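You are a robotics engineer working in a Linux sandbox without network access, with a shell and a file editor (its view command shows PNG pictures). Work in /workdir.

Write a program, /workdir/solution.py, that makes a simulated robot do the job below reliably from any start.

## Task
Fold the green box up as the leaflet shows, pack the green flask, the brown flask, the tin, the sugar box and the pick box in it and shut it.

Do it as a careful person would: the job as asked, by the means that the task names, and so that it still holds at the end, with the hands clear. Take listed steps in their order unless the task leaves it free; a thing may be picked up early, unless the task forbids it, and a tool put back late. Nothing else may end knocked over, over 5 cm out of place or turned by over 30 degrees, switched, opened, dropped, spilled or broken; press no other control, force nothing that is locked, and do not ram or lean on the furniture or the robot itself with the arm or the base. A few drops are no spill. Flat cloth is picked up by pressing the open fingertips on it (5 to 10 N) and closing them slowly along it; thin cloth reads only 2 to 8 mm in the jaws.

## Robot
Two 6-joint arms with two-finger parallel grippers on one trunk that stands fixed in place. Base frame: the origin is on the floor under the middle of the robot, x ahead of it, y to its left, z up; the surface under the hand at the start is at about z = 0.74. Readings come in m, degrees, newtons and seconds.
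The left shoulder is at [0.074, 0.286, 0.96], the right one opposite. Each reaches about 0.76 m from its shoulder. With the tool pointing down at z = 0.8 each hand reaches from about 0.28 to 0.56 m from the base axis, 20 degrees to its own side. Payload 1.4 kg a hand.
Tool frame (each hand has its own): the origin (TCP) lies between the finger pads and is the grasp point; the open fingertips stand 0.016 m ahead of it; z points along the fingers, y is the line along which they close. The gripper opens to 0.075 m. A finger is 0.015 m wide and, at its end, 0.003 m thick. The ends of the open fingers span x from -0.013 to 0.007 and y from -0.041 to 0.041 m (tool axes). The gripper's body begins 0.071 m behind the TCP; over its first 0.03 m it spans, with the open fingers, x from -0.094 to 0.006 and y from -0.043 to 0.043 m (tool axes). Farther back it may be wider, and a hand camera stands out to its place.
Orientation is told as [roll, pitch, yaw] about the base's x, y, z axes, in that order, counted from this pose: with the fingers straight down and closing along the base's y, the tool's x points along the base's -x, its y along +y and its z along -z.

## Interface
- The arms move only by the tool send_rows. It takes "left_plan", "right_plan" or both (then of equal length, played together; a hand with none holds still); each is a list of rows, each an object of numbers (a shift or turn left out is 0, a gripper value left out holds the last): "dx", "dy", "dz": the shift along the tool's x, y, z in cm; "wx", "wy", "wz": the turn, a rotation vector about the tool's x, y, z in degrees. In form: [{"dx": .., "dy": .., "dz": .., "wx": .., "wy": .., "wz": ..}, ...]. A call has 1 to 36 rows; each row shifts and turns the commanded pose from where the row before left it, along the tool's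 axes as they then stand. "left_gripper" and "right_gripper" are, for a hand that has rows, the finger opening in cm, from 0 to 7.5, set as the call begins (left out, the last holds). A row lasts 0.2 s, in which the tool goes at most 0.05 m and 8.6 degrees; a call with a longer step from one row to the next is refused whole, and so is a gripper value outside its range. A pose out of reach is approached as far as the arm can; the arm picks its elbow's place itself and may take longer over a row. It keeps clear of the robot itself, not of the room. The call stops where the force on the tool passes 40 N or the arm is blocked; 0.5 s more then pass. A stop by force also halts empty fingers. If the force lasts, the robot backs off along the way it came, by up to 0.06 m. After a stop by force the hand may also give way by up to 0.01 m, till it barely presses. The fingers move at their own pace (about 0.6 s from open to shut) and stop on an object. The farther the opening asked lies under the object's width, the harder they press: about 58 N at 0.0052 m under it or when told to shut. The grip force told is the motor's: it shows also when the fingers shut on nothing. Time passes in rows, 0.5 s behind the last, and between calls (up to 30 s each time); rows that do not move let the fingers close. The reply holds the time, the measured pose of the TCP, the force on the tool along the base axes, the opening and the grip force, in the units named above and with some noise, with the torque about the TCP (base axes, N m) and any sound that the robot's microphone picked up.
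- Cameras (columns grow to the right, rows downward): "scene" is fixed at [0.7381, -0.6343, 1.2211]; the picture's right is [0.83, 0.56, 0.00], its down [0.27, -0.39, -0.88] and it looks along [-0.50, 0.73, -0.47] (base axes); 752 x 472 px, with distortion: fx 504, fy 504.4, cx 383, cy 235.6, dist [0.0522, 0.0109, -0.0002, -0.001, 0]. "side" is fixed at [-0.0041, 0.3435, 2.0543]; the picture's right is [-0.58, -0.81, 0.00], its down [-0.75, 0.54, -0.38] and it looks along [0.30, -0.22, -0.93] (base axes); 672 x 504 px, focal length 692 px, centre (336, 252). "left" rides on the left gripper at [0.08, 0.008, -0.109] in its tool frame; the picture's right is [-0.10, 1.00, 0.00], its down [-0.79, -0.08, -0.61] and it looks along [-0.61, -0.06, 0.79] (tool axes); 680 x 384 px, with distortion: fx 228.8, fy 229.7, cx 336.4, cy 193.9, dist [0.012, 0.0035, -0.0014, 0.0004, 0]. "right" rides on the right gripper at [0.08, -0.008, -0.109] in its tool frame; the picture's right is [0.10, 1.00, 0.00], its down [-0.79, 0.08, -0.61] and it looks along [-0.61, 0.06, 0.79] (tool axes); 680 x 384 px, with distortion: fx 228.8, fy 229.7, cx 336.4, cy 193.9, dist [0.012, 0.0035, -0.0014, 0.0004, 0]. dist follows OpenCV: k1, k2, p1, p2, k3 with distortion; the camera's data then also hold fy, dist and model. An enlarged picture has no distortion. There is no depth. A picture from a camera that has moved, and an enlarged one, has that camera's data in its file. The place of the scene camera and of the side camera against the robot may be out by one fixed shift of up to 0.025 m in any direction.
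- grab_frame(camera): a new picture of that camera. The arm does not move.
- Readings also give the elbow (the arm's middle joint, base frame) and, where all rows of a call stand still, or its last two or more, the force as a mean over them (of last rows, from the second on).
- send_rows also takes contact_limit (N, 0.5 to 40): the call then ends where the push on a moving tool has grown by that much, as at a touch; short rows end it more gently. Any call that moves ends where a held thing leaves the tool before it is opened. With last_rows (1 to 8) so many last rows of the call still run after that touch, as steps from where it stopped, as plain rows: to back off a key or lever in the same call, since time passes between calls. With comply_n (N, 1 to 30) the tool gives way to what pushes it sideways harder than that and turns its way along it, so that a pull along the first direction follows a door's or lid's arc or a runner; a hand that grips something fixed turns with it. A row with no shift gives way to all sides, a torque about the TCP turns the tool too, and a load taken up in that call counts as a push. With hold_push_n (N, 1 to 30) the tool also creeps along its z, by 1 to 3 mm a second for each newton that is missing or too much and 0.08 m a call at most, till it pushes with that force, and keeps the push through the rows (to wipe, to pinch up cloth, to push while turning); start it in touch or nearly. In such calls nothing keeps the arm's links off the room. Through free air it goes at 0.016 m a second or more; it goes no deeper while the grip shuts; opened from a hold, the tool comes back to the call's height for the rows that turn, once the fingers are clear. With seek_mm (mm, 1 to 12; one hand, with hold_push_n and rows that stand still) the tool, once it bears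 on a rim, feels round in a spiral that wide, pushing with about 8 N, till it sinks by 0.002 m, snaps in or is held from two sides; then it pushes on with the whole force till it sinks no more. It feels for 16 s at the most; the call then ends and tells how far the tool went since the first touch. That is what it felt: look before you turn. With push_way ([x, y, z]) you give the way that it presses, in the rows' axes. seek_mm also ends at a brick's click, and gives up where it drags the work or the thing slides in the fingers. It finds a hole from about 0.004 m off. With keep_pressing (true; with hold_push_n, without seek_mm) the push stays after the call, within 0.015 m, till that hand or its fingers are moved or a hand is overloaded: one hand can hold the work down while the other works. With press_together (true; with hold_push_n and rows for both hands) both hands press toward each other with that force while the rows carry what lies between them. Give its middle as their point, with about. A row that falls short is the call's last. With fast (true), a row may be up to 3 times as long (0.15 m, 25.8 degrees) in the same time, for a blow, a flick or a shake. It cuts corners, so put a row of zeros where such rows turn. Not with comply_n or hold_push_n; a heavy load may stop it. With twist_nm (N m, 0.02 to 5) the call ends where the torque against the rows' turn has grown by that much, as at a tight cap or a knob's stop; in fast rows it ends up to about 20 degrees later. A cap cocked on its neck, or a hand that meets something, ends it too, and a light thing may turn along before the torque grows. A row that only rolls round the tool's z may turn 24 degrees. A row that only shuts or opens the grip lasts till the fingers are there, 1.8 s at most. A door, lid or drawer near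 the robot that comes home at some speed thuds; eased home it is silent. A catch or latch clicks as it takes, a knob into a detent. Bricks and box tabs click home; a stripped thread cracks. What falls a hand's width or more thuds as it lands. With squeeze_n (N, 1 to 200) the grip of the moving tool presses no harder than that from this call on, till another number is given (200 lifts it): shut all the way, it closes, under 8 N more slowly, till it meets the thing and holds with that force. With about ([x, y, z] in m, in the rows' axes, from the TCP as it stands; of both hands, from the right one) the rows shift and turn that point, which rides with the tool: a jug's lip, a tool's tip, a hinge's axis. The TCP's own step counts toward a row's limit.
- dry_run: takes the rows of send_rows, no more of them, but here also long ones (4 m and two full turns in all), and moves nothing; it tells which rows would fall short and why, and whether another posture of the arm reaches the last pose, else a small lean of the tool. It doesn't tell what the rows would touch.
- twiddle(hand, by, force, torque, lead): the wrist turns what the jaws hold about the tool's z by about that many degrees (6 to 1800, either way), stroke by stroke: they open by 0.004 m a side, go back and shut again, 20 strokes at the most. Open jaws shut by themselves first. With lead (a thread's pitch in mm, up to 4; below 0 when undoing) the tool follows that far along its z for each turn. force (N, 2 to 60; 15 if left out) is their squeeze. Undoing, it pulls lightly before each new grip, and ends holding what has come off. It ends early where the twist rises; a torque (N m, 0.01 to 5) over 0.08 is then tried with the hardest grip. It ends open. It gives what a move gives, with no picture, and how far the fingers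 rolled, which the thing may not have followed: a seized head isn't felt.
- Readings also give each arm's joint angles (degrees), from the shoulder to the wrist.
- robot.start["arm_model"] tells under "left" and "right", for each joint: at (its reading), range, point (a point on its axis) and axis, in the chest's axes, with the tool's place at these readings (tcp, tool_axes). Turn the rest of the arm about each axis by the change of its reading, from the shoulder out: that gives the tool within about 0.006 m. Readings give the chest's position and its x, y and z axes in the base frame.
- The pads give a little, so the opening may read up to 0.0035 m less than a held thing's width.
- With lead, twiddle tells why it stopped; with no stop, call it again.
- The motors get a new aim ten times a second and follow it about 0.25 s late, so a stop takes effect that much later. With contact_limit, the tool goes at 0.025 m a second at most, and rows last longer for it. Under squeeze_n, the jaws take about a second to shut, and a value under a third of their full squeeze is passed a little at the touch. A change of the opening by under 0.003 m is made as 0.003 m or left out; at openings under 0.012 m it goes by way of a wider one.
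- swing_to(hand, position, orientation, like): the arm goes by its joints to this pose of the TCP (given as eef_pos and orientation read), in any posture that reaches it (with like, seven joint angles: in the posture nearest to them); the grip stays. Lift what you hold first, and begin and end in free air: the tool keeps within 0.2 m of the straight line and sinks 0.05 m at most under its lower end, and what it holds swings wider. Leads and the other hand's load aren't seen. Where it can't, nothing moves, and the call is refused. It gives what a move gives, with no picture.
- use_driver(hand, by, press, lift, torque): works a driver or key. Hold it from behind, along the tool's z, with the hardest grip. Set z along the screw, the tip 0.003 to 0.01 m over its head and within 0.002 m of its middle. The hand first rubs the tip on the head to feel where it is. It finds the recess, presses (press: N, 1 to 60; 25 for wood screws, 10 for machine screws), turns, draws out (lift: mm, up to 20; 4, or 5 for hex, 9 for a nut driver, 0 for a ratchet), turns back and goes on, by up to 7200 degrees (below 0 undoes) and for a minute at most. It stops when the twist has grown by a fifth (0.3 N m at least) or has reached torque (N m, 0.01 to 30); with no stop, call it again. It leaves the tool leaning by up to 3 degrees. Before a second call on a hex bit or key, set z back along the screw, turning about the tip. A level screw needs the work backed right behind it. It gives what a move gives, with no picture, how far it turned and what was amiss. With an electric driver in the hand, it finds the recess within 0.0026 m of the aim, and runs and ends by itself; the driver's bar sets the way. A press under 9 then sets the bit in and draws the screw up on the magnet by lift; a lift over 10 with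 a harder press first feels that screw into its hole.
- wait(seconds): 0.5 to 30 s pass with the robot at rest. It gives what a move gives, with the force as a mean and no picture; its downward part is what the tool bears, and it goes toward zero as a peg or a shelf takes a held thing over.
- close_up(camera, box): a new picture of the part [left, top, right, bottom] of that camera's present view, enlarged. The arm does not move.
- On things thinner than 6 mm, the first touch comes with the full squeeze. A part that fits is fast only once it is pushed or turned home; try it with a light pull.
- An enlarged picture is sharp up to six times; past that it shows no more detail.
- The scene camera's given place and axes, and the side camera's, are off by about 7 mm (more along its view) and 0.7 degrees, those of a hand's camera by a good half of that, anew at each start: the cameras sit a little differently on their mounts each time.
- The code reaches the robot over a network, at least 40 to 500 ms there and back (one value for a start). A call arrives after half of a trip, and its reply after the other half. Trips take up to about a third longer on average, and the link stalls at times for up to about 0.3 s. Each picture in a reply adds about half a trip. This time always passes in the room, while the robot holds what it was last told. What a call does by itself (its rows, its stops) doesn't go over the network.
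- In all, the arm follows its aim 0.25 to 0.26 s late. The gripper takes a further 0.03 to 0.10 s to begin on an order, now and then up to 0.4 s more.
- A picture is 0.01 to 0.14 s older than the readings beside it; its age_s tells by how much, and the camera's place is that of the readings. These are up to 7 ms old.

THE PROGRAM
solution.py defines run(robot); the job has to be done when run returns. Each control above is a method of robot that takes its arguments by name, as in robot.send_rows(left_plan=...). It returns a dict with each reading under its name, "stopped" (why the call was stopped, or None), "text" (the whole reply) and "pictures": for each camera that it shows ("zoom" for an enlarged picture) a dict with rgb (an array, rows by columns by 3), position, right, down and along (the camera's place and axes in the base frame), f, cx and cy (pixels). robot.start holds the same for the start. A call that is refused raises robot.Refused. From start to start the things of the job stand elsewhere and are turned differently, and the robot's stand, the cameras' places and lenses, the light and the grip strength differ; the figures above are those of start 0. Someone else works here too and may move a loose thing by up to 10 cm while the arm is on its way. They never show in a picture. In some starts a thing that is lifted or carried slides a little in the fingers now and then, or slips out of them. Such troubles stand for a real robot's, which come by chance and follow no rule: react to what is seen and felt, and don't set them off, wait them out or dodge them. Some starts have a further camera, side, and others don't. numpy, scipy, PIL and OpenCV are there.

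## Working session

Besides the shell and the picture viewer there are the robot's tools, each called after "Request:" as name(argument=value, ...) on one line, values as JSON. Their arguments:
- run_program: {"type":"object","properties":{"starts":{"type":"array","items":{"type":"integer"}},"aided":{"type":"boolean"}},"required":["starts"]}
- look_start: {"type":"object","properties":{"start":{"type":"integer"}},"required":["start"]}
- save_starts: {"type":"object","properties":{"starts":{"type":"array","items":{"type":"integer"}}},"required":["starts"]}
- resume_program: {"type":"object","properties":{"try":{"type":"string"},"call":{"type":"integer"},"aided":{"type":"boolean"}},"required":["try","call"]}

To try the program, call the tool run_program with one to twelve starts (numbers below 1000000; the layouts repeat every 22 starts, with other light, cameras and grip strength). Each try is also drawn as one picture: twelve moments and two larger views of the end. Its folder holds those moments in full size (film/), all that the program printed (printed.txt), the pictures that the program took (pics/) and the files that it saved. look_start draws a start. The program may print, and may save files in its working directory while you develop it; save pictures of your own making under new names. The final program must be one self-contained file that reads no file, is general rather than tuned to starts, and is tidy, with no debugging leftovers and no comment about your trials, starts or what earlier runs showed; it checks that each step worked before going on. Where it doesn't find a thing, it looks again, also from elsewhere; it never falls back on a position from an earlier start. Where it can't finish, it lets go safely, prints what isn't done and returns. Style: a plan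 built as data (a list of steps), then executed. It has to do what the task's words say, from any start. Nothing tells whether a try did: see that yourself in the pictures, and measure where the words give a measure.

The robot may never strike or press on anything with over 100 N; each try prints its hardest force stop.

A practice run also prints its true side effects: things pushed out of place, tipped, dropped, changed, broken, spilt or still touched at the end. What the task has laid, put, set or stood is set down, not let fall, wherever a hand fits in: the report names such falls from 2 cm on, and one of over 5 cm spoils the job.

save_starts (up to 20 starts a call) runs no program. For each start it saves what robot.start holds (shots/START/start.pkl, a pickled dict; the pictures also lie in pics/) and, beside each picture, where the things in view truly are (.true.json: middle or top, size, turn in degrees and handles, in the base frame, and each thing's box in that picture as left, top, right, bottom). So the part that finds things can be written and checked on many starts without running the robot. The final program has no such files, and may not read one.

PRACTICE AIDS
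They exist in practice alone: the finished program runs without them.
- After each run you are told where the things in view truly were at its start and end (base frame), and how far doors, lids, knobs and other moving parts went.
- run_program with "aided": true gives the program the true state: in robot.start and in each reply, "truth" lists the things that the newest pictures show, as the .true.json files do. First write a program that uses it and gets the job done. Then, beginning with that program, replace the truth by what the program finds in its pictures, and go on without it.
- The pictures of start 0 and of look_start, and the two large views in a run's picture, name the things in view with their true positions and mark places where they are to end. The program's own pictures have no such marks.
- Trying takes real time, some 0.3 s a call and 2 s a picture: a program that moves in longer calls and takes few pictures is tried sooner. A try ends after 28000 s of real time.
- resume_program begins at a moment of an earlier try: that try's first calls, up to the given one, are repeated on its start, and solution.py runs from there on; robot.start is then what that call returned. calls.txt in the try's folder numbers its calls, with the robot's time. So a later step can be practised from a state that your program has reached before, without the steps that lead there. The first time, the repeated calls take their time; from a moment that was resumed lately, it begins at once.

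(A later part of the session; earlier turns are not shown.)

```bash
cd /workdir && cat src/c_seeing.py src/d_goods.py
```

```text
# ---------------------------------------------------------------- seeing the box

def camera_pose(picture):
    U, _, V = np.linalg.svd(np.column_stack([picture["right"], picture["down"], picture["along"]]))
    return pose(U @ V, picture["position"])


def project(picture, C, P):
    """The pixels at which a camera at C sees the points P; far outside for what lies behind it."""
    Q = apply(inv(C), P)
    x, y = (np.where(Q[..., 2] > .01, Q[..., i] / np.maximum(Q[..., 2], .01), 99) for i in (0, 1))
    k1, k2, p1, p2, k3 = picture.get("dist", (0,) * 5)
    r = np.minimum(x * x + y * y, 4)
    x, y = x * k + 2 * p1 * x * y + p2 * (r + 2 * x * x), y * k + p1 * (r + 2 * y * y) + 2 * p2 * x * y
    return np.stack([picture["f"] * x + picture["cx"], picture.get("fy", picture["f"]) * y + picture["cy"]], -1)


def rays(picture, xy):
    K = np.array([[picture["f"], 0, picture["cx"]], [0, picture.get("fy", picture["f"]), picture["cy"]], [0, 0, 1]])
    dist = np.array(picture.get("dist", (0,) * 5), float)
    flat = cv2.undistortPoints(np.asarray(xy, float).reshape(-1, 1, 2), K, dist)[:, 0]
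    return np.column_stack([flat, np.ones(len(flat))])


def sample(image, xy):
    xy = np.clip(xy, -99, 9999).astype(np.float32)
    return cv2.remap(image, xy[..., 0], xy[..., 1], cv2.INTER_LINEAR, borderMode=cv2.BORDER_CONSTANT)


def dot(a, b):
    return (a * b).sum(-1)


def hand_hulls(width):
    """The corners of convex pieces that cover a hand, in its tool frame (given in mm from the fingertips)."""
    w = width * 500
    fingers = [[(x, s * (w + y), up) for up, back, thick in ((-2, -9, 4), (60, -94, 28), (84, -94, 30)) for x in (8, back)
                for y in (-1, thick)] for s in (-1, 1)]
    body = itertools.product((10, -96), (-52, 52), (83, 105))
    wrist = itertools.product((0, -90), (-45, 45), (105, 260))
    return [np.array(list(piece)) * [.001, .001, -.001] + TIP for piece in (*fingers, body, wrist)]


class Sight:
    """A picture, the pose of its camera, and which of its pixels are green or hidden by the given convex pieces."""

    def __init__(self, picture, C, hiding=()):
        self.picture, self.C = picture, C
        r, g, b = cv2.split(cv2.GaussianBlur(picture["rgb"].astype(np.float32), (0, 0), .8))
        self.greenness, self.shade = g - (r + b) / 2, g
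        self.green = ((g > 1.14 * r + 2) & (g > 1.04 * b + 2) & (g > 20)).astype(np.uint8)
        self.open = np.zeros(g.shape, np.float32)
        self.open[3:-3, 3:-3] = 1
        for piece in hiding:
            xy = project(picture, C, piece)
            xy = xy[np.abs(xy).max(1) < 3000]
            if len(xy) > 2:
                cv2.fillConvexPoly(self.open, cv2.convexHull(np.round(xy).astype(np.int32)), 0)
        self.open = cv2.erode(self.open, np.ones((5, 5), np.uint8))
        self.vote = self.open * (2. * self.green - 1).astype(np.float32)

    def edges(self, C, F, reach, only=True):
        """The marks at which the green, or its shade, should change, with how far off and how clearly it does so."""
        eye, T = C[:3, 3], np.array([F[name] for name in NAMES])[MARKS.panel]
        P, along, out = (np.einsum("nij,nj->ni", T[:, :3, :3], v) for v in (MARKS.point, MARKS.along, MARKS.out))
        facing = T[:, :3, 2] * np.sign(dot(eye - T[:, :3, 3], T[:, :3, 2]))[:, None]
        P = P + T[:, :3, 3] + facing * THICK / 2
        xy = project(self.picture, C, P)
        broadside = dot(facing, eye - P) > .1 * np.linalg.norm(eye - P, axis=1)
        walled_in = MARKS.front_ear & (F["top"][2, 2] < -.9)
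        i = np.flatnonzero((sample(self.open, xy[None])[0] > .9) & broadside & ~walled_in & only)
        P, along, out, facing, xy = P[i], along[i], out[i], facing[i], xy[i]
        slope = np.stack([(project(self.picture, C, P + e * 1e-4) - xy) / 1e-4 for e in np.eye(3)], 1)
        n = np.einsum("ni,nij->nj", along, slope)[:, ::-1] * [1, -1]
        n /= np.linalg.norm(n, axis=1, keepdims=True) + 1e-12
        slope = np.einsum("nij,nj->ni", slope, n)
        flip = np.sign(dot(slope, out))[:, None]
        n, slope = n * flip, slope * flip
        aside = slope / (dot(slope, slope)[:, None] + 1e-12)
        gap = np.maximum(3, .004 * np.linalg.norm(slope, axis=1))[:, None]
        free = np.isinf(first_hit(F, eye, P + aside * gap)) & np.isinf(first_hit(F, eye, P + aside * gap * 2))
        rim = (-dot(slope, facing) * THICK > 1.2) & (P[:, 2] > F["base"][2, 3] + .008)
        shaded = MARKS.back_ear[i] & (np.abs(facing[:, 2]) < .85) & ~free
        keep = free | MARKS.cut[i] & (rim | shaded) & (first_hit(F, eye, P + out * .001) > .985)
        i, P, xy, n, slope, shaded = i[keep], P[keep], xy[keep], n[keep], slope[keep], shaded[keep, None]
        if not len(i):
            return i, P, slope, np.zeros(0), np.zeros(0)
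        steps = np.arange(-reach - 2, reach + 2.1, .5)
        line = xy[:, None] + n[:, None] * steps[None, :, None]
        profile, seen = np.where(shaded, sample(self.shade, line), sample(self.greenness, line)), sample(self.open, line) > .9
        drop = (profile[:, :-4] - profile[:, 4:]) * seen[:, :-4] * seen[:, 4:]
        drop = np.where(shaded, np.abs(drop), drop)
        clear = np.clip(drop / (.3 * np.maximum(profile[:, :-4], 0) + 3), 0, 1.5)
        j = np.clip((clear * np.exp(-.5 * (steps[2:-2] / (.8 * reach + 1)) ** 2)).argmax(1), 2, len(steps) - 7)
        rows = np.arange(len(i))
        near = np.maximum(drop[rows[:, None], j[:, None] + np.arange(-2, 3)], 0) ** 2 + 1e-9
        off = steps[j + 2] + near @ np.arange(-1, 1.1, .5) / near.sum(1)
        return i, P, slope, off, np.clip(clear[rows, j] * 1.5 - .5, 0, 1)

    def covered(self, C, F):
        """How much green and how much else the box covers in the picture, in patches of about a mark's worth."""
        mask = np.zeros(self.green.shape, np.uint8)
        for name, panel in PANELS.items():
            xy = project(self.picture, C, apply(F[name], panel.outline))
            xy = xy[np.abs(xy).max(1) < 3000]
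            if len(xy) > 2:
                cv2.fillPoly(mask, [np.round(xy).astype(np.int32)], 1)
        votes = self.vote[mask > 0]
        return (votes > 0).sum() / 80, (votes < 0).sum() / 80

    def evidence(self, C, F, name):
        """How well a panel, and what hangs on it, lies where the picture shows it."""
        _, _, _, off, clear = self.edges(C, F, 4, MARKS.hangs[MARKS.panel, NAMES.index(name)])
        return (clear / (1 + (off / 4) ** 2) - .3).sum() + np.subtract(*self.covered(C, F))

    def fit(self, start, B, angles, spread, reaches=(12, 8, 5, 3, 3), camera=(.0015, .3), box=(.01, 3)):
        """Fits the box's place, its folds and the camera's pose, each as free as its spread lets it."""
        prior = np.r_[[box[0]] * 2, np.radians(box[1]), [camera[0]] * 3, [np.radians(camera[1])] * 3,
                      np.radians([spread.get(name, .01) for name in NAMES[1:]])]
        x = np.zeros(len(prior))

        def state():
            turned = pose(Rotation.from_rotvec(x[6:9]).as_matrix() @ start[:3, :3], start[:3, 3] + x[3:6])
            return (shifted(B, (x[0], x[1], 0)) @ pose(rot(UP, np.degrees(x[2]))), turned,
                    {name: angles[name] + d for name, d in zip(NAMES[1:], np.degrees(x[9:]))})

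        for reach in reaches:
            place, C, folds = state()
            F = frames(place, folds)
            i, P, slope, off, clear = self.edges(C, F, reach)
            hinges = [dot(slope, np.cross(F[name][:3, :3] @ PANELS[name].axis, P - apply(F[name], PANELS[name].at)))
                      * MARKS.hangs[MARKS.panel[i], k] for k, name in enumerate(NAMES) if k]
            J = np.column_stack([slope[:, :2], dot(slope, np.cross(UP, P - place[:3, 3])), -slope,
                                 -np.cross(P - C[:3, 3], slope), *hinges])
            step, left = np.zeros(len(x)), off
            for scale in (1, .6, .35, .35):
                w = .4 * clear / (1 + (left / (reach * scale + .3)) ** 2) ** 2
                H = J.T @ (J * w[:, None]) + np.diag(prior ** -2.)
                step = np.linalg.solve(H, J.T @ (w * off) - x / prior ** 2)
                left = off - J @ step
            x += step
        place, C, folds = state()
        good = (clear > .3) & (np.abs(left) < 1.3)
        doubt = np.sqrt(np.diag(np.linalg.inv(H)))
        green, other = self.covered(C, frames(place, folds))
        return Fit(place, C, folds, dict(zip(NAMES[1:], np.degrees(doubt[9:]))), good.sum(), good.sum() / max(len(good), 1),
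                   green / (green + other + 1), good.sum() - .3 * len(good) + green - other)

    def search(self, B, angles, span=.13, turn=36):
        """The places round B at which the box would cover the most green, the best first."""
        P = MARKS.faces(frames(np.eye(4), angles))[::2]
        grid = np.array([(u, v, 0) for u in np.arange(-span, span + .001, .01) for v in np.arange(-span, span + .001, .01)])
        found = []
        for yaw in range(-turn, turn + 1, 4):
            turned = B @ pose(rot(UP, yaw))
            score = sample(self.vote, project(self.picture, self.C, apply(turned, P)[None] + grid[:, None])).sum(1)
            found.append((score.max(), shifted(turned, grid[score.argmax()])))
        return [place for _, place in sorted(found, key=lambda f: -f[0])]

    def refold(self, C, B, angles, names):
        """The angles with each named fold set to where the picture speaks most for it."""
        angles = dict(angles)
        for name in names:
            tried = np.arange(0, 106, 4.)
            angles[name] = max(tried, key=lambda a: self.evidence(C, frames(B, {**angles, name: a}), name))
        return angles


class Fit(namedtuple("Fit", "place camera angles doubt count share cover merit")):
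    """A fitted box, with the count and the share of its edge marks that were met and how green its faces are."""

    @property
    def sound(self):
        return self.count >= 25 and self.share > .55 and self.cover > .7


def flat_distances():
    """The signed distance to the flat blank's outline, on a grid of 1 mm."""
    mask = np.zeros((800, 1000), np.uint8)
    for panel in PANELS.values():
        cv2.fillPoly(mask, [np.round((panel.outline[:, 1::-1] * 1000 + [550, 400]) * 16).astype(np.int32)], 1, shift=4)
    mask = cv2.morphologyEx(mask, cv2.MORPH_CLOSE, np.ones((7, 7), np.uint8))
    return (cv2.distanceTransform(1 - mask, cv2.DIST_L2, 5) - cv2.distanceTransform(mask, cv2.DIST_L2, 5)) / 1000


FLAT_DISTANCES = flat_distances()


def find_blank(sight, guess=None):
    """The camera's pose in the frame of the flat blank, or None if the picture does not show the blank."""
    count, labels, stats, _ = cv2.connectedComponentsWithStats(
        cv2.morphologyEx(sight.green, cv2.MORPH_CLOSE, np.ones((5, 5), np.uint8)))
    if count < 2:
        return None
    blob = (labels == 1 + stats[1:, 4].argmax()).astype(np.uint8)
    xy = max(cv2.findContours(blob, cv2.RETR_EXTERNAL, cv2.CHAIN_APPROX_NONE)[0], key=len)[:, 0]
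    light = sight.picture["rgb"].mean(2)
    dark = ((light < .62 * np.median(light[blob > 0])) & (blob == 0)).astype(np.uint8)
    dark = cv2.dilate(cv2.morphologyEx(dark, cv2.MORPH_OPEN, np.ones((6, 6), np.uint8)), np.ones((9, 9), np.uint8))
    xy = xy[(sight.open[xy[:, 1], xy[:, 0]] > 0) & (dark[xy[:, 1], xy[:, 0]] == 0)]
    if len(xy) < 80:
        return None
    body = np.argwhere(blob)[:, ::-1]
    border, body = (rays(sight.picture, p[::max(1, len(p) // n)]) for p, n in ((xy, 250), (body, 150)))

    def on_card(X, D):
        d = D @ X[:3, :3].T
        return X[:3, 3] + d * ((THICK / 2 - X[2, 3]) / np.minimum(d[:, 2], -.03))[:, None]

    def distance(X, D):
        return ndimage.map_coordinates(FLAT_DISTANCES, (on_card(X, D)[:, :2] * 1000 + [400, 550]).T, order=1, mode="nearest")

    def moved(x, X):
        return planar(x[0], x[1], x[6], x[2]) @ nudge(X, np.r_[0, 0, 0, np.radians(x[3:6])])

    def misfit(x, X):
        X = moved(x, X)
        return np.r_[distance(X, border), np.maximum(distance(X, body), 0), x[3:6] * .001, x[6] * .3]

    if guess is None:
        X = shifted(sight.C, -TABLE * UP)
        X = shifted(X, -np.percentile(on_card(X, border), (3, 97), 0).mean(0) * [1, 1, 0])
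        seeds = [planar(0, v, 0, yaw) @ X for yaw in range(0, 360, 30) for v in (-.13, -.065, 0)]
    else:
        seeds = [inv(guess) @ sight.C]
    found = []
    for X in seeds:
        x = np.zeros(7)
        for scale in (.03, .01, .004):
            x = least_squares(misfit, x, args=(X,), loss="cauchy", f_scale=scale, max_nfev=15,
                              x_scale=[.01, .01, 2, 2, 2, 2, .01]).x
        r = misfit(x, X)
        found.append((np.mean(np.abs(r[:len(border)]) < .003) - np.mean(r[len(border):-4] > .003), moved(x, X)))
    X = max(found, key=lambda f: f[0])[1]
    fit = sight.fit(X, np.eye(4), FLAT, {}, (6, 4, 3, 3), camera=(.02, 6), box=(1e-6, 1e-4))
    return fit.camera if fit.count > 60 and fit.share > .5 and fit.cover > .75 else None


# ---------------------------------------------------------------- seeing the goods
# A good's frame lies in the middle of its underside, x along its length (toward a flask's cap).

BOARD = .008
SURE = .35        # the least match of a good that is taken as seen


class Good(namedtuple("Good", "length width height colour label hold squeeze")):
    """A good's size and colours, where along its length it is held, and how hard."""

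    @property
    def round(self):
        return self.length == self.width

    @property
    def flask(self):
        return self.hold != 0

    @property
    def outline(self):
        if self.round:
            return np.array([rot(UP, angle)[:, 0] for angle in range(0, 360, 30)]) * self.width / 2
        half = [(1, .4, 0), (.4, 1, 0), (-1, 1, 0)] if self.flask else [(1, 1, 0), (-1, 1, 0)]
        return np.vstack([half, np.multiply(half[::-1], (1, -1, 0))]) * [self.length / 2, self.width / 2, 0]

    def across(self, spin):
        """The width between the fingers of a hand that is turned by spin from the good's length."""
        return np.ptp(self.outline @ rot(UP, spin)[:, 1])

    @property
    def hull(self):
        return np.vstack([self.outline * 1.1, self.outline * 1.1 + self.height * UP])


GOODS = {"green flask": Good(.094, .04, .02, "olive", "purple", -.012, 24),
         "brown flask": Good(.094, .04, .02, "brown", "plain", -.012, 24),
         "tin": Good(.049, .049, .019, "red", "red", 0, 12),
         "sugar box": Good(.056, .04, .02, "white", "print", 0, 6),
         "pick box": Good(.085, .028, .018, "yellow", "yellow", 0, 6)}
CELL, HALF = .002, 30         # the grid on which goods are sought, and the cells that a good reaches from its middle


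def grid(half):
    return np.stack(np.meshgrid(*[np.arange(-half, half + 1)] * 2, [0], indexing="ij"), -1)[:, :, 0] * CELL


def colour_maps(sight):
    """For each colour of the goods and their board, how much each pixel has it, from 0 to 1; the table counts as grey."""
    rgb = cv2.GaussianBlur(sight.picture["rgb"].astype(np.float32), (0, 0), .6) + 1
    grey = sample(rgb * sight.open[..., None], project(sight.picture, sight.C, grid(40) * [3, 6, 0] + [.42, 0, TABLE]))
    grey = grey[(grey.min(2) > .75 * grey.max(2)) & (grey.max(2) > 60) & (grey.max(2) < 245)]
    f = rgb / (np.median(grey, 0) if len(grey) else 150)
    hue, strength, light = cv2.split(cv2.cvtColor(f, cv2.COLOR_RGB2HSV))
    wood = hue[(hue > 20) & (hue < 38) & (strength > .3) & (light > .95)]
    wood = np.median(wood) if len(wood) > 2500 else 32

    def over(x, low, high):
        return np.clip((x - low) / (high - low), 0, 1)

    def tone(low, high, least):
        beyond = np.abs((hue - (low + high) / 2 + 180) % 360 - 180) - (high - low) / 2
        return over(beyond, 2.5, -2.5) * over(strength, least - .06, least + .06)

    pale = cv2.morphologyEx(f.min(2), cv2.MORPH_CLOSE, np.ones((5, 5), np.uint8))
    around = np.maximum(cv2.medianBlur(np.clip(f.min(2) * 100, 0, 255).astype(np.uint8), 121) / np.float32(100), .9)
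    return {"red": tone(-20, 15, .2) * over(light, .55, .8), "copper": tone(10, 28, .3), "tan": tone(wood - 5, 38, .25),
            "brown": tone(8, wood - 4.5, .22) * over(light, .4, .6),
            "yellow": tone(39, 62, .22) * over(light, .7, 1), "olive": tone(50, 100, .24) * over(light, 1.55, 1.35),
            "purple": tone(250, 350, .15), "plain": over(strength, .4, .28),
            "white": over(strength, .27, .19) * over(pale / around, 1, 1.25),
            "print": np.maximum(over(cv2.blur(1 - f.min(2) / pale, (7, 7)), .025, .06), over(rgb.min(2), 215, 235))}


@functools.lru_cache(None)
def good_parts(good, yaw):
    """Kernels that average over the body of a good that is turned by yaw, a band round it, its label and its cap."""
    x, y, _ = np.moveaxis(grid(HALF) @ rot(UP, yaw), -1, 0)

    def beyond(low, high, half):
        return np.maximum(np.abs(x - (low + high) / 2) - (high - low) / 2, np.abs(y) - half)

    body = np.hypot(x, y) - good.width / 2 if good.round else beyond(-good.length / 2, good.length / 2, good.width / 2)
    outside, label = body, body + .006
    if good.flask:
        trunk, label = beyond(-.047, .019, .02), beyond(-.034, .006, .011)
        body, outside = np.maximum(trunk, -label + .002), np.minimum(trunk, beyond(0, .047, .008))
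    parts = [np.clip(.5 - part / CELL, 0, 1) for part in (body, np.abs(outside - .0065) - .0035, label, beyond(.03, .047, .007))]
    return [(part / part.sum()).astype(np.float32) for part in parts]


def find_goods(sight, near, span, B):
    """The pose of each good that shows within span of a place, and how well it matches (1 at best)."""
    colours, eye, found = colour_maps(sight), sight.C[:3, 3], {}
    cells = grid(int(span / CELL) + HALF) + [near[0], near[1], TABLE + BOARD / 2]
    middle, top = (project(sight.picture, sight.C, cells + z * UP) for z in (.01, .018))
    cells, hidden = cells[HALF:-HALF, HALF:-HALF], 1 - sample(sight.open, middle)
    within_reach = (cells[..., 0] > .2) & (cells[..., 0] < np.where(cells[..., 1] < 0, .72, .56))

    def mean(image, kernel):
        return cv2.filter2D(image, -1, kernel)[HALF:-HALF, HALF:-HALF]

    for name, good in GOODS.items():
        own, face, label, cap, tan = (sample(colours[colour] * sight.open, xy) for colour, xy in (
            (good.colour, middle), (good.colour, top if good.flask else middle), (good.label, top), ("copper", middle), ("tan", middle)))

        def match(yaw):
            body, band, on_label, on_cap = good_parts(good, yaw)
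            marks = .4 + .45 * mean(label, on_label) + .3 * mean(cap, on_cap) if good.flask else .25 + .75 * mean(label, on_label)
            return (mean(face, body) - mean(own + .7 * hidden, band)) * marks * within_reach

        yaws = np.arange(0, 360 if good.flask else 1 if good.round else 180, 12)
        yaws = max(yaws, key=lambda yaw: match(yaw).max()) + np.arange(-12, 13, 3) * (not good.round)
        scores = np.array([match(yaw) for yaw in yaws])
        if scores.max() <= SURE:
            continue
        best = np.argwhere(scores > scores.max() - .03)
        k, i, j = best[np.abs(best - np.unravel_index(scores.argmax(), scores.shape))[:, 1:].max(1) < 5].T
        ray = cells[i, j].mean(0) + .01 * UP - eye
        base = TABLE + BOARD * (mean(tan, good_parts(good, yaws[k[0]])[1])[i, j].mean() > .2)
        if inside(PANELS["base"].outline, apply(inv(B), [eye + ray]))[0]:
            base = TABLE + THICK
        at = eye + ray * (base + good.height / 2 - eye[2]) / ray[2]
        found[name] = planar(at[0], at[1], base, yaws[k].mean()), scores.max()
    return found
```

```bash
cd /workdir && cat src/e_hands.py src/f_bench.py
```

```text
# ---------------------------------------------------------------- moving the hands

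# A stretch of a hand's path: the pose at its end (None to stay), the force that the fingers are to exert
# there, the speed, whether the joints take the shortest way, the rows of rest after it, and where the force bears.
Way = namedtuple("Way", "pose force speed free rest at", defaults=(None, np.zeros(3), .1, False, 0, TIP))


class Hands:
    """Moves the hands along true poses, making up for the friction and the give of the joints."""

    def __init__(self, robot):
        self.robot, self.reply, self.clicks, self.carried = robot, robot.start, 0, None
        self.arm = {h: Arm(h) for h in HANDS}
        self.sent, self.aim, self.lead, self.load = {}, {}, {}, {}
        for h in HANDS:
            self.resync(h)

    def resync(self, h):
        self.sent[h], self.aim[h] = read_pose(self.reply, h), self.joints(h)
        self.lead[h], self.load[h] = np.zeros(6), np.r_[0, 0, 0, TIP]

    def joints(self, h):
        return ik(h, read_pose(self.reply, h))[0]

    def now(self, h):
        return self.arm[h].true_pose(self.joints(h))

    def goal(self, h):
        return self.arm[h].true_pose(self.aim[h])

    def width(self, h):
        return self.reply[h + "_gripper_width"]

    def felt(self, h):
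        """The force that the fingers exert, as the give of the joints tells it."""
        q = self.joints(h)
        T, points, axes = chain(h, q)
        trail, sag = friction(h, q, self.load[h])
        give = ik(h, self.sent[h])[0] - q - self.lead[h] * trail + sag
        yielding = np.degrees(np.cross(axes, apply(T, self.load[h][3:]) - points) / STIFFNESS[:, None])
        return np.linalg.lstsq(yielding / trail[:, None], give / trail, rcond=None)[0]

    def command(self, h, q, load, rate=0):
        """The pose to ask for so that the joints come to q under that load."""
        trail, sag = friction(h, q, load)
        q = q + self.lead[h] * trail - sag + strain(h, q, load) + LATER * rate
        return fk(h, np.clip(q, LIMITS[:, 0] + .3, LIMITS[:, 1] - .3))

    def track(self, h, ways):
        """The joint angles and the load for each row along the ways."""
        rows, last = [(self.aim[h], self.load[h])], self.goal(h)
        for way in ways:
            to, (q0, load0) = last if way.pose is None else way.pose, rows[-1]
            if way.free:
                q1, margin = self.arm[h].joints_for(to)
                count = int(np.abs((q1 - q0) / [4, 4, 5, 6, 6, 8]).max()) + 1
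                part = [(q, margin) for q in np.linspace(q0, q1, count + 1)[1:]]
            else:
                distance, angle = apart(last, to)
                count = int(max(distance / way.speed, angle / 35, np.linalg.norm(way.force - load0[:3]) / 35) / .2) + 1
                part = [self.arm[h].joints_for(blend(last, to, (k + 1) / count)) for k in range(count)]
            if min(margin for _, margin in part) < -4:
                raise Trouble(f"the {h} hand does not reach so far")
            rows += [(q, load0 + (np.r_[way.force, way.at] - load0) * (k + 1) / count) for k, (q, _) in enumerate(part)]
            rows += rows[-1:] * way.rest
            last = to
        return rows[1:]

    def go(self, ways, widths=None, **options):
        """Moves each hand along its list of ways, both at once, and sets the given openings."""
        tracks = {h: self.track(h, ways[h]) for h in ways}
        count = max(map(len, tracks.values()))
        poses = {h: [] for h in tracks}
        for h, rows in tracks.items():
            rows = rows + rows[-1:] * (count + 1 - len(rows))
            for (q, load), (after, _) in zip(rows, rows[1:]):
                self.lead[h] = np.clip(self.lead[h] + 6 * (q - self.aim[h]), -1, 1)
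                self.aim[h], self.load[h] = q, load
                poses[h].append(self.command(h, q, load, (after - q) / .2))
        options.update({h + "_gripper": float(np.clip(w * 100, 0, 7.5)) for h, w in (widths or {}).items()})
        self.send(poses, options)

    def send(self, poses, options):
        rows, last = [], self.sent
        for row in zip(*poses.values()):
            row = dict(zip(poses, row))
            count = int(max(max(np.divide(apart(last[h], row[h]), (.048, 8.4))) for h in row)) + 1
            rows += [{h: blend(last[h], row[h], (k + 1) / count) for h in row} for k in range(count)]
            last = row
        for first in range(0, len(rows), 36):
            part = rows[first:first + 36]
            steps = {h: [inv(a[h]) @ b[h] for a, b in zip([self.sent] + part, part)] for h in poses}
            reply = self.robot.send_rows(**options, **{h + "_plan": [
                dict(zip(("dx", "dy", "dz", "wx", "wy", "wz"), map(float, [*D[:3, 3] * 100, *rotvec(D[:3, :3])])))
                for D in steps[h]] for h in steps})
            self.sent = {**self.sent, **part[-1]}
            self.take(reply)
            stop = self.reply["stopped"]
            if stop and "left the tool" in stop and not self.carried:
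                done = first + int(re.search(r"row (\d+)", stop).group(1)) - 1
                rest = {h: [row.get(h, self.sent[h]) for row in rows[done:]] for h in HANDS}
                self.sent = {h: read_pose(self.reply, h) for h in HANDS}
                return self.send({h: [blend(self.sent[h], rest[h][0], t) for t in (.3, .6)] + rest[h] for h in HANDS}, options)
            why = stop or next((line for line in self.reply["text"].splitlines() if "out of reach" in line), None)
            if why:
                for h in HANDS if stop else poses:
                    self.resync(h)
                raise Trouble(why)

    def take(self, reply):
        self.reply = reply
        self.clicks += str(reply.get("heard")).count("click")

    def anchor(self, h):
        """Sets the robot's own aim, which a stop may have shifted, to the pose last sent."""
        T = self.sent[h]
        orientation = Rotation.from_matrix(T[:3, :3] @ DOWN).as_euler("xyz", degrees=True)
        self.take(self.robot.swing_to(hand=h, position=T[:3, 3].tolist(), orientation=orientation.tolist(),
                                      like=list(self.reply[h + "_joint angles"])))

    def dwell(self, seconds):
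        self.take(self.robot.wait(seconds=seconds))

    def settle(self, h):
        """Works off what the friction has left of the way."""
        if apart(self.now(h), self.goal(h))[0] > .03:
            self.resync(h)
            self.anchor(h)
            raise Trouble(f"the {h} hand is held up")
        for _ in range(2):
            if apart(self.now(h), self.goal(h))[0] > .0025:
                short = self.aim[h] - self.joints(h)
                more = self.lead[h] + short / friction(h, self.aim[h], self.load[h])[0]
                turned = np.where(short * self.lead[h] > 0, more, np.sign(short) * .75)
                self.lead[h] = np.where(np.abs(short) < .1, self.lead[h], turned)
                self.send({h: [self.command(h, self.aim[h], self.load[h])] * 2}, {})

    def eased(self, h, T):
        """T, leaning about the fingertips toward the shoulder as far as the arm needs."""
        tip = apply(T, TIP)
        for lean in range(0, 60, 2):
            leaning = tip_pose(rot(np.cross(tip - foot(h), UP), lean) @ T[:3, :3], tip)
            q = self.arm[h].joints_for(leaning)[0]
            if q[2] > 38 and q[3] < 84:
                break
        return leaning

    def over(self, h, T, height):
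        """The ways up from where the hand is, across at that height over the table, and down to T."""
        def high(T):
            return self.eased(h, shifted(T, UP * max(0, TABLE + height - apply(T, TIP)[2])))
        return [Way(), Way(high(self.goal(h))), Way(high(T), free=True), Way(T, speed=.08)]


# ---------------------------------------------------------------- finding and shifting the box

FLOOR = TABLE + THICK / 2
PARKING = {"left": tip_pose(attitude(200), (.3, .47, .94)), "right": tip_pose(attitude(180), (.33, -.3, .95))}
VIEWS = {"whole": tip_pose(attitude(180), (-.07, -.03, .21)), "walls": tip_pose(attitude(90), (0, .03, .21)),
         "wings": tip_pose(attitude(90, 0, 10), (0, -.1, .2)), "flap": tip_pose(attitude(90, 0, 15), (0, -.2, .2))}
# Views to calibrate from: the fingertips' place in the box's frame, and the hand's spin, sideways lean and outward tilt.
FIRST_LESSONS = {"left": [(-.06, .05, .12, 0, 0, 15), (0, -.05, .1, 60, 0, 10)]}
LESSONS = {"left": [(-.06, .05, .12, 0, 0, 15), (.1, -.02, .1, 85, 0, 10), (-.1, -.05, .1, 85, 0, 10),
                    (0, -.1, .1, -75, 20, 10), (.1, -.2, .1, 0, -25, 35), (0, .03, .2, -90, 0, 0)],
           "right": [(-.08, -.3, .14, 0, 0, 25), (-.03, -.25, .1, 70, 0, 30), (0, -.2, .1, -70, 15, 35),
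                     (0, -.15, .1, 0, -20, 45)]}
FRONT_GRIP = tip_pose(attitude(180, -15), (0, .0783, .026))
LID_BRACE = (-.02, -.26), (180, -10, -15)
BODY = .234       # the least x that a hand may be sent to


class Bench(Hands):
    """Knows where the box stands and how it is folded, and shifts it to where the hands reach it well."""

    def __init__(self, robot):
        super().__init__(robot)
        self.B, self.angles, self.locked = None, dict(FLAT), False
        self.room, self.body, self.braced, self.packed = None, BODY, {}, {}

    def sight(self, camera, goods_hide=False):
        picture = self.robot.grab_frame(camera=camera)["pictures"][camera]
        C = self.now(camera) @ self.arm[camera].mount() if camera in HANDS else camera_pose(picture)
        hiding = [apply(self.now(h), piece) for h in HANDS for piece in hand_hulls(self.width(h))]
        hiding += [apply(self.B @ X, GOODS[name].hull) for name, X in self.packed.items() if goods_hide]
        if self.carried:
            h, name, X = self.carried
            hiding.append(apply(self.now(h) @ X, GOODS[name].hull))
        return Sight(picture, C, hiding)

    def clearance(self):
        """The height at which a hand passes over the box."""
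        F = frames(np.eye(4), self.angles)
        return .03 + max(.02, *(apply(F[name], panel.outline)[:, 2].max() for name, panel in PANELS.items()))

    def placed(self, ways):
        return [way._replace(pose=None if way.pose is None else self.B @ way.pose, force=self.B[:3, :3] @ way.force)
                for way in ways]

    def work(self, h, *ways, width=None, **options):
        """Moves a hand along ways that are given in the box's frame."""
        self.go({h: self.placed(ways)}, None if width is None else {h: width}, **options)

    def travel(self, h, T, width=None, height=None):
        """Brings a hand over the box to a pose; the opening changes only once the fingers are clear."""
        self.braced.pop(h, None)
        height = height or self.clearance()
        ways = self.over(h, T, height)
        if width is None:
            return self.go({h: ways})
        if abs(width - self.width(h)) > .003 and apply(self.goal(h), TIP)[2] < TABLE + height - .02:
            self.go({h: ways[:2]})
            ways = ways[2:]
        self.go({h: ways}, {h: width}, squeeze_n=200)

    def park(self, h):
        if apart(self.goal(h), PARKING[h])[0] > .02:
            self.travel(h, self.eased(h, PARKING[h]), height=self.B is None and .1)

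    def look(self, h, changed=(), search=False):
        """Takes the box's place and the changed folds from a hand's picture; tells whether it shows the box so."""
        sight = self.sight(h, goods_hide=True)
        spread = {name: 15 if name in changed else 3 if abs(angle) > 5 else 1 for name, angle in self.angles.items()}

        def fitted(place):
            fit = sight.fit(sight.C, place, self.angles, spread)
            if not changed:
                return fit
            folds = sight.refold(fit.camera, fit.place, fit.angles, changed)
            return max(fit, sight.fit(sight.C, fit.place, folds, spread, (5, 3, 3)), key=lambda f: f.merit)

        fit = fitted(self.B)
        if search and fit.share < .7:
            fit = max(fit, *map(fitted, sight.search(self.B, self.angles)[:4]), key=lambda f: f.merit)
        if fit.sound:
            self.B = fit.place
            self.angles.update({name: fit.angles[name] for name in changed if fit.doubt[name] < 6 and -9 < fit.angles[name] < 112})
        return fit.sound

    def survey(self, view="whole", *changed):
        """Looks the box over with the left hand, from elsewhere too if need be."""
        for view in (view, "walls" if view == "whole" else "whole"):
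            self.travel("left", self.eased("left", self.B @ VIEWS[view]), 0)
            if self.look("left", changed, search=True):
                return
        raise Trouble("the box is not to be seen")

    def approach(self, h, T, width=None, height=None):
        """Brings a hand to a pose in the box's frame, and sees from there that the box has not been moved."""
        before = self.B
        self.travel(h, self.B @ T, width, height)
        if not self.look(h) or apart(before, self.B)[0] > .02:
            self.park(h)
            self.survey()
            if apart(before, self.B)[0] > .02:
                raise Trouble("the box has been moved")
            self.park("left")
            self.travel(h, self.B @ T, width)
        self.work(h, Way(T, speed=.03))
        self.settle(h)

    def brace(self, h, at, lean):
        """Holds the card down on the table with shut fingers."""
        if self.braced.get(h) != (at, lean):
            T = self.eased(h, self.B @ tip_pose(attitude(*lean), (*at, THICK / 2)))
            self.travel(h, shifted(T, .012 * UP), 0)
            self.go({h: [Way(T, speed=.03), Way(force=-20 * UP, rest=1)]})
            self.braced[h] = at, lean

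    def find_flat(self):
        """Finds the flat blank roughly, with whichever camera shows it."""
        for camera in ("scene", "left", "side", "right"):
            if camera in self.robot.start["pictures"]:
                sight = self.sight(camera)
                seen_from = find_blank(sight)
                if seen_from is not None:
                    B = sight.C @ inv(seen_from)
                    return planar(B[0, 3], B[1, 3], FLOOR, yaw_of(B))
        raise Trouble("the blank is not to be seen")

    def learn(self, h, T):
        self.travel(h, self.eased(h, T), 0, .09)
        sight = self.sight(h)
        seen_from = find_blank(sight, self.B)
        if seen_from is None and not self.arm[h].seen:
            seen_from = find_blank(sight)
        if seen_from is not None:
            if h == "left" and not self.arm[h].seen:
                self.B = shifted(self.B, (sight.C - self.B @ seen_from)[:3, 3] * [1, 1, 0])
            self.arm[h].learn(self.joints(h), self.B @ seen_from)

    def calibrate(self, lessons):
        """Learns where the hands truly are from their views of the flat blank."""
        self.arm["left"].seen = []
        self.learn("left", self.B @ VIEWS["whole"])
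        for h, views in lessons.items():
            for *place, spin, lean, tilt in views:
                tip = apply(self.B, place)
                out = unit((tip - foot(h)) * [1, 1, 0])
                self.learn(h, tip_pose(rot(np.cross(out, UP), tilt) @ rot(out, lean) @ rot(UP, spin) @ tool(-UP, -out), tip))
            if len(self.arm[h].seen) < min(len(views), 4):
                raise Trouble(f"the {h} hand's camera does not show the blank")
            if "right" in lessons:
                self.park(h)
        before = self.B
        self.survey()
        if apart(before, self.B)[0] > .006:
            raise Trouble("the blank has been moved")

    def set_up(self):
        """Finds the blank, draws it in front of the left arm and calibrates both arms on it."""
        self.arm = {h: Arm(h) for h in HANDS}
        self.B = self.find_flat()
        self.calibrate(FIRST_LESSONS)
        if self.room is None:
            near = min(apply(self.B, panel.outline)[:, 0].min() for panel in PANELS.values())
            self.room = near, self.B[0, 3] + .215
        self.station("far")
        self.calibrate(LESSONS)

    def station(self, side, y=.35, yaw=0):
        """Shifts the box so that the left hand can work on its far side, its near side or its middle."""
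        arm, (table_edge, leaflet) = self.arm["left"], self.room
        far = min(foot("left")[0] + arm.x[6] / 1000 + .513, leaflet) - .16
        q = arm.joints_for(tip_pose(rot((0, 1, 0), -4) @ attitude(270), (.28, y, TABLE)))[0]
        sent = self.command("left", q, np.r_[5, 0, -20, TIP])[0, 3]
        near, least = max(.28 + self.body - sent + .128, table_edge + .16), max(.37, table_edge + .1)
        low, high = {"far": (min(least, far - .03), far), "near": (near, max(near + .03, .45)),
                     "middle": (min(least, far - .01), far + .02)}[side]
        for _ in range(8):
            askew = (yaw_of(self.B) - yaw + 180) % 360 - 180
            if low <= self.B[0, 3] <= high and abs(self.B[1, 3] - y) < .018 and abs(askew) <= (3 if self.locked else 14):
                return
            if abs(askew) > 14 and not self.locked and abs(self.B[1, 3] - y) < .05:
                self.brace("right", *LID_BRACE)
                self.drag(self.B @ hinged(UP, -np.clip(askew, -18, 18), np.array([*LID_BRACE[0], 0])))
                self.park("right")
            else:
                self.park("right")
                to = planar(np.clip(self.B[0, 3], low + .015, high - .015), y, FLOOR, yaw)
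                (self.slide if self.locked else self.drag)(to)
            self.survey()
        raise Trouble("the box does not come to its place")

    def drag(self, to):
        """Draws the blank over the table with the fingertips pressed on its base."""
        T, down = tip_pose(attitude(180), (0, 0, THICK / 2)), -20 * UP
        self.approach("left", shifted(T, .02 * UP), .075)
        pull = down + 10 * unit((to - self.B)[:3, 3])
        self.work("left", Way(T, speed=.03), Way(force=down, rest=1))
        self.go({"left": [Way(force=pull), Way(to @ T, pull, .06, rest=1), Way(force=down), Way(),
                          Way(shifted(to @ T, .03 * UP))]})
        self.B = blend(self.B, to, .9)

    def grip_front(self):
        self.approach("left", shifted(FRONT_GRIP, .045 * UP), .035)
        self.work("left", Way(FRONT_GRIP, speed=.05))
        self.work("left", Way(rest=5), width=0, squeeze_n=30)
        if not .004 < self.width("left") < .016:
            raise Trouble("the front wall is not between the fingers")

    def carry_front(self, to):
        shares = np.linspace(0, 1, int(apart(self.B, to)[1] / 15) + 2)[1:]
        self.go({"left": [Way(blend(self.B, to, t) @ FRONT_GRIP, -2 * UP, .06) for t in shares] + [Way(force=-2 * UP)]})
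        self.B = to

    def release_front(self):
        self.work("left", Way(rest=2), Way(shifted(FRONT_GRIP, .06 * UP)), width=.035, squeeze_n=200)

    def slide(self, to):
        """Slides the folded tray over the table by its front wall."""
        self.grip_front()
        self.carry_front(to)
        self.release_front()
```

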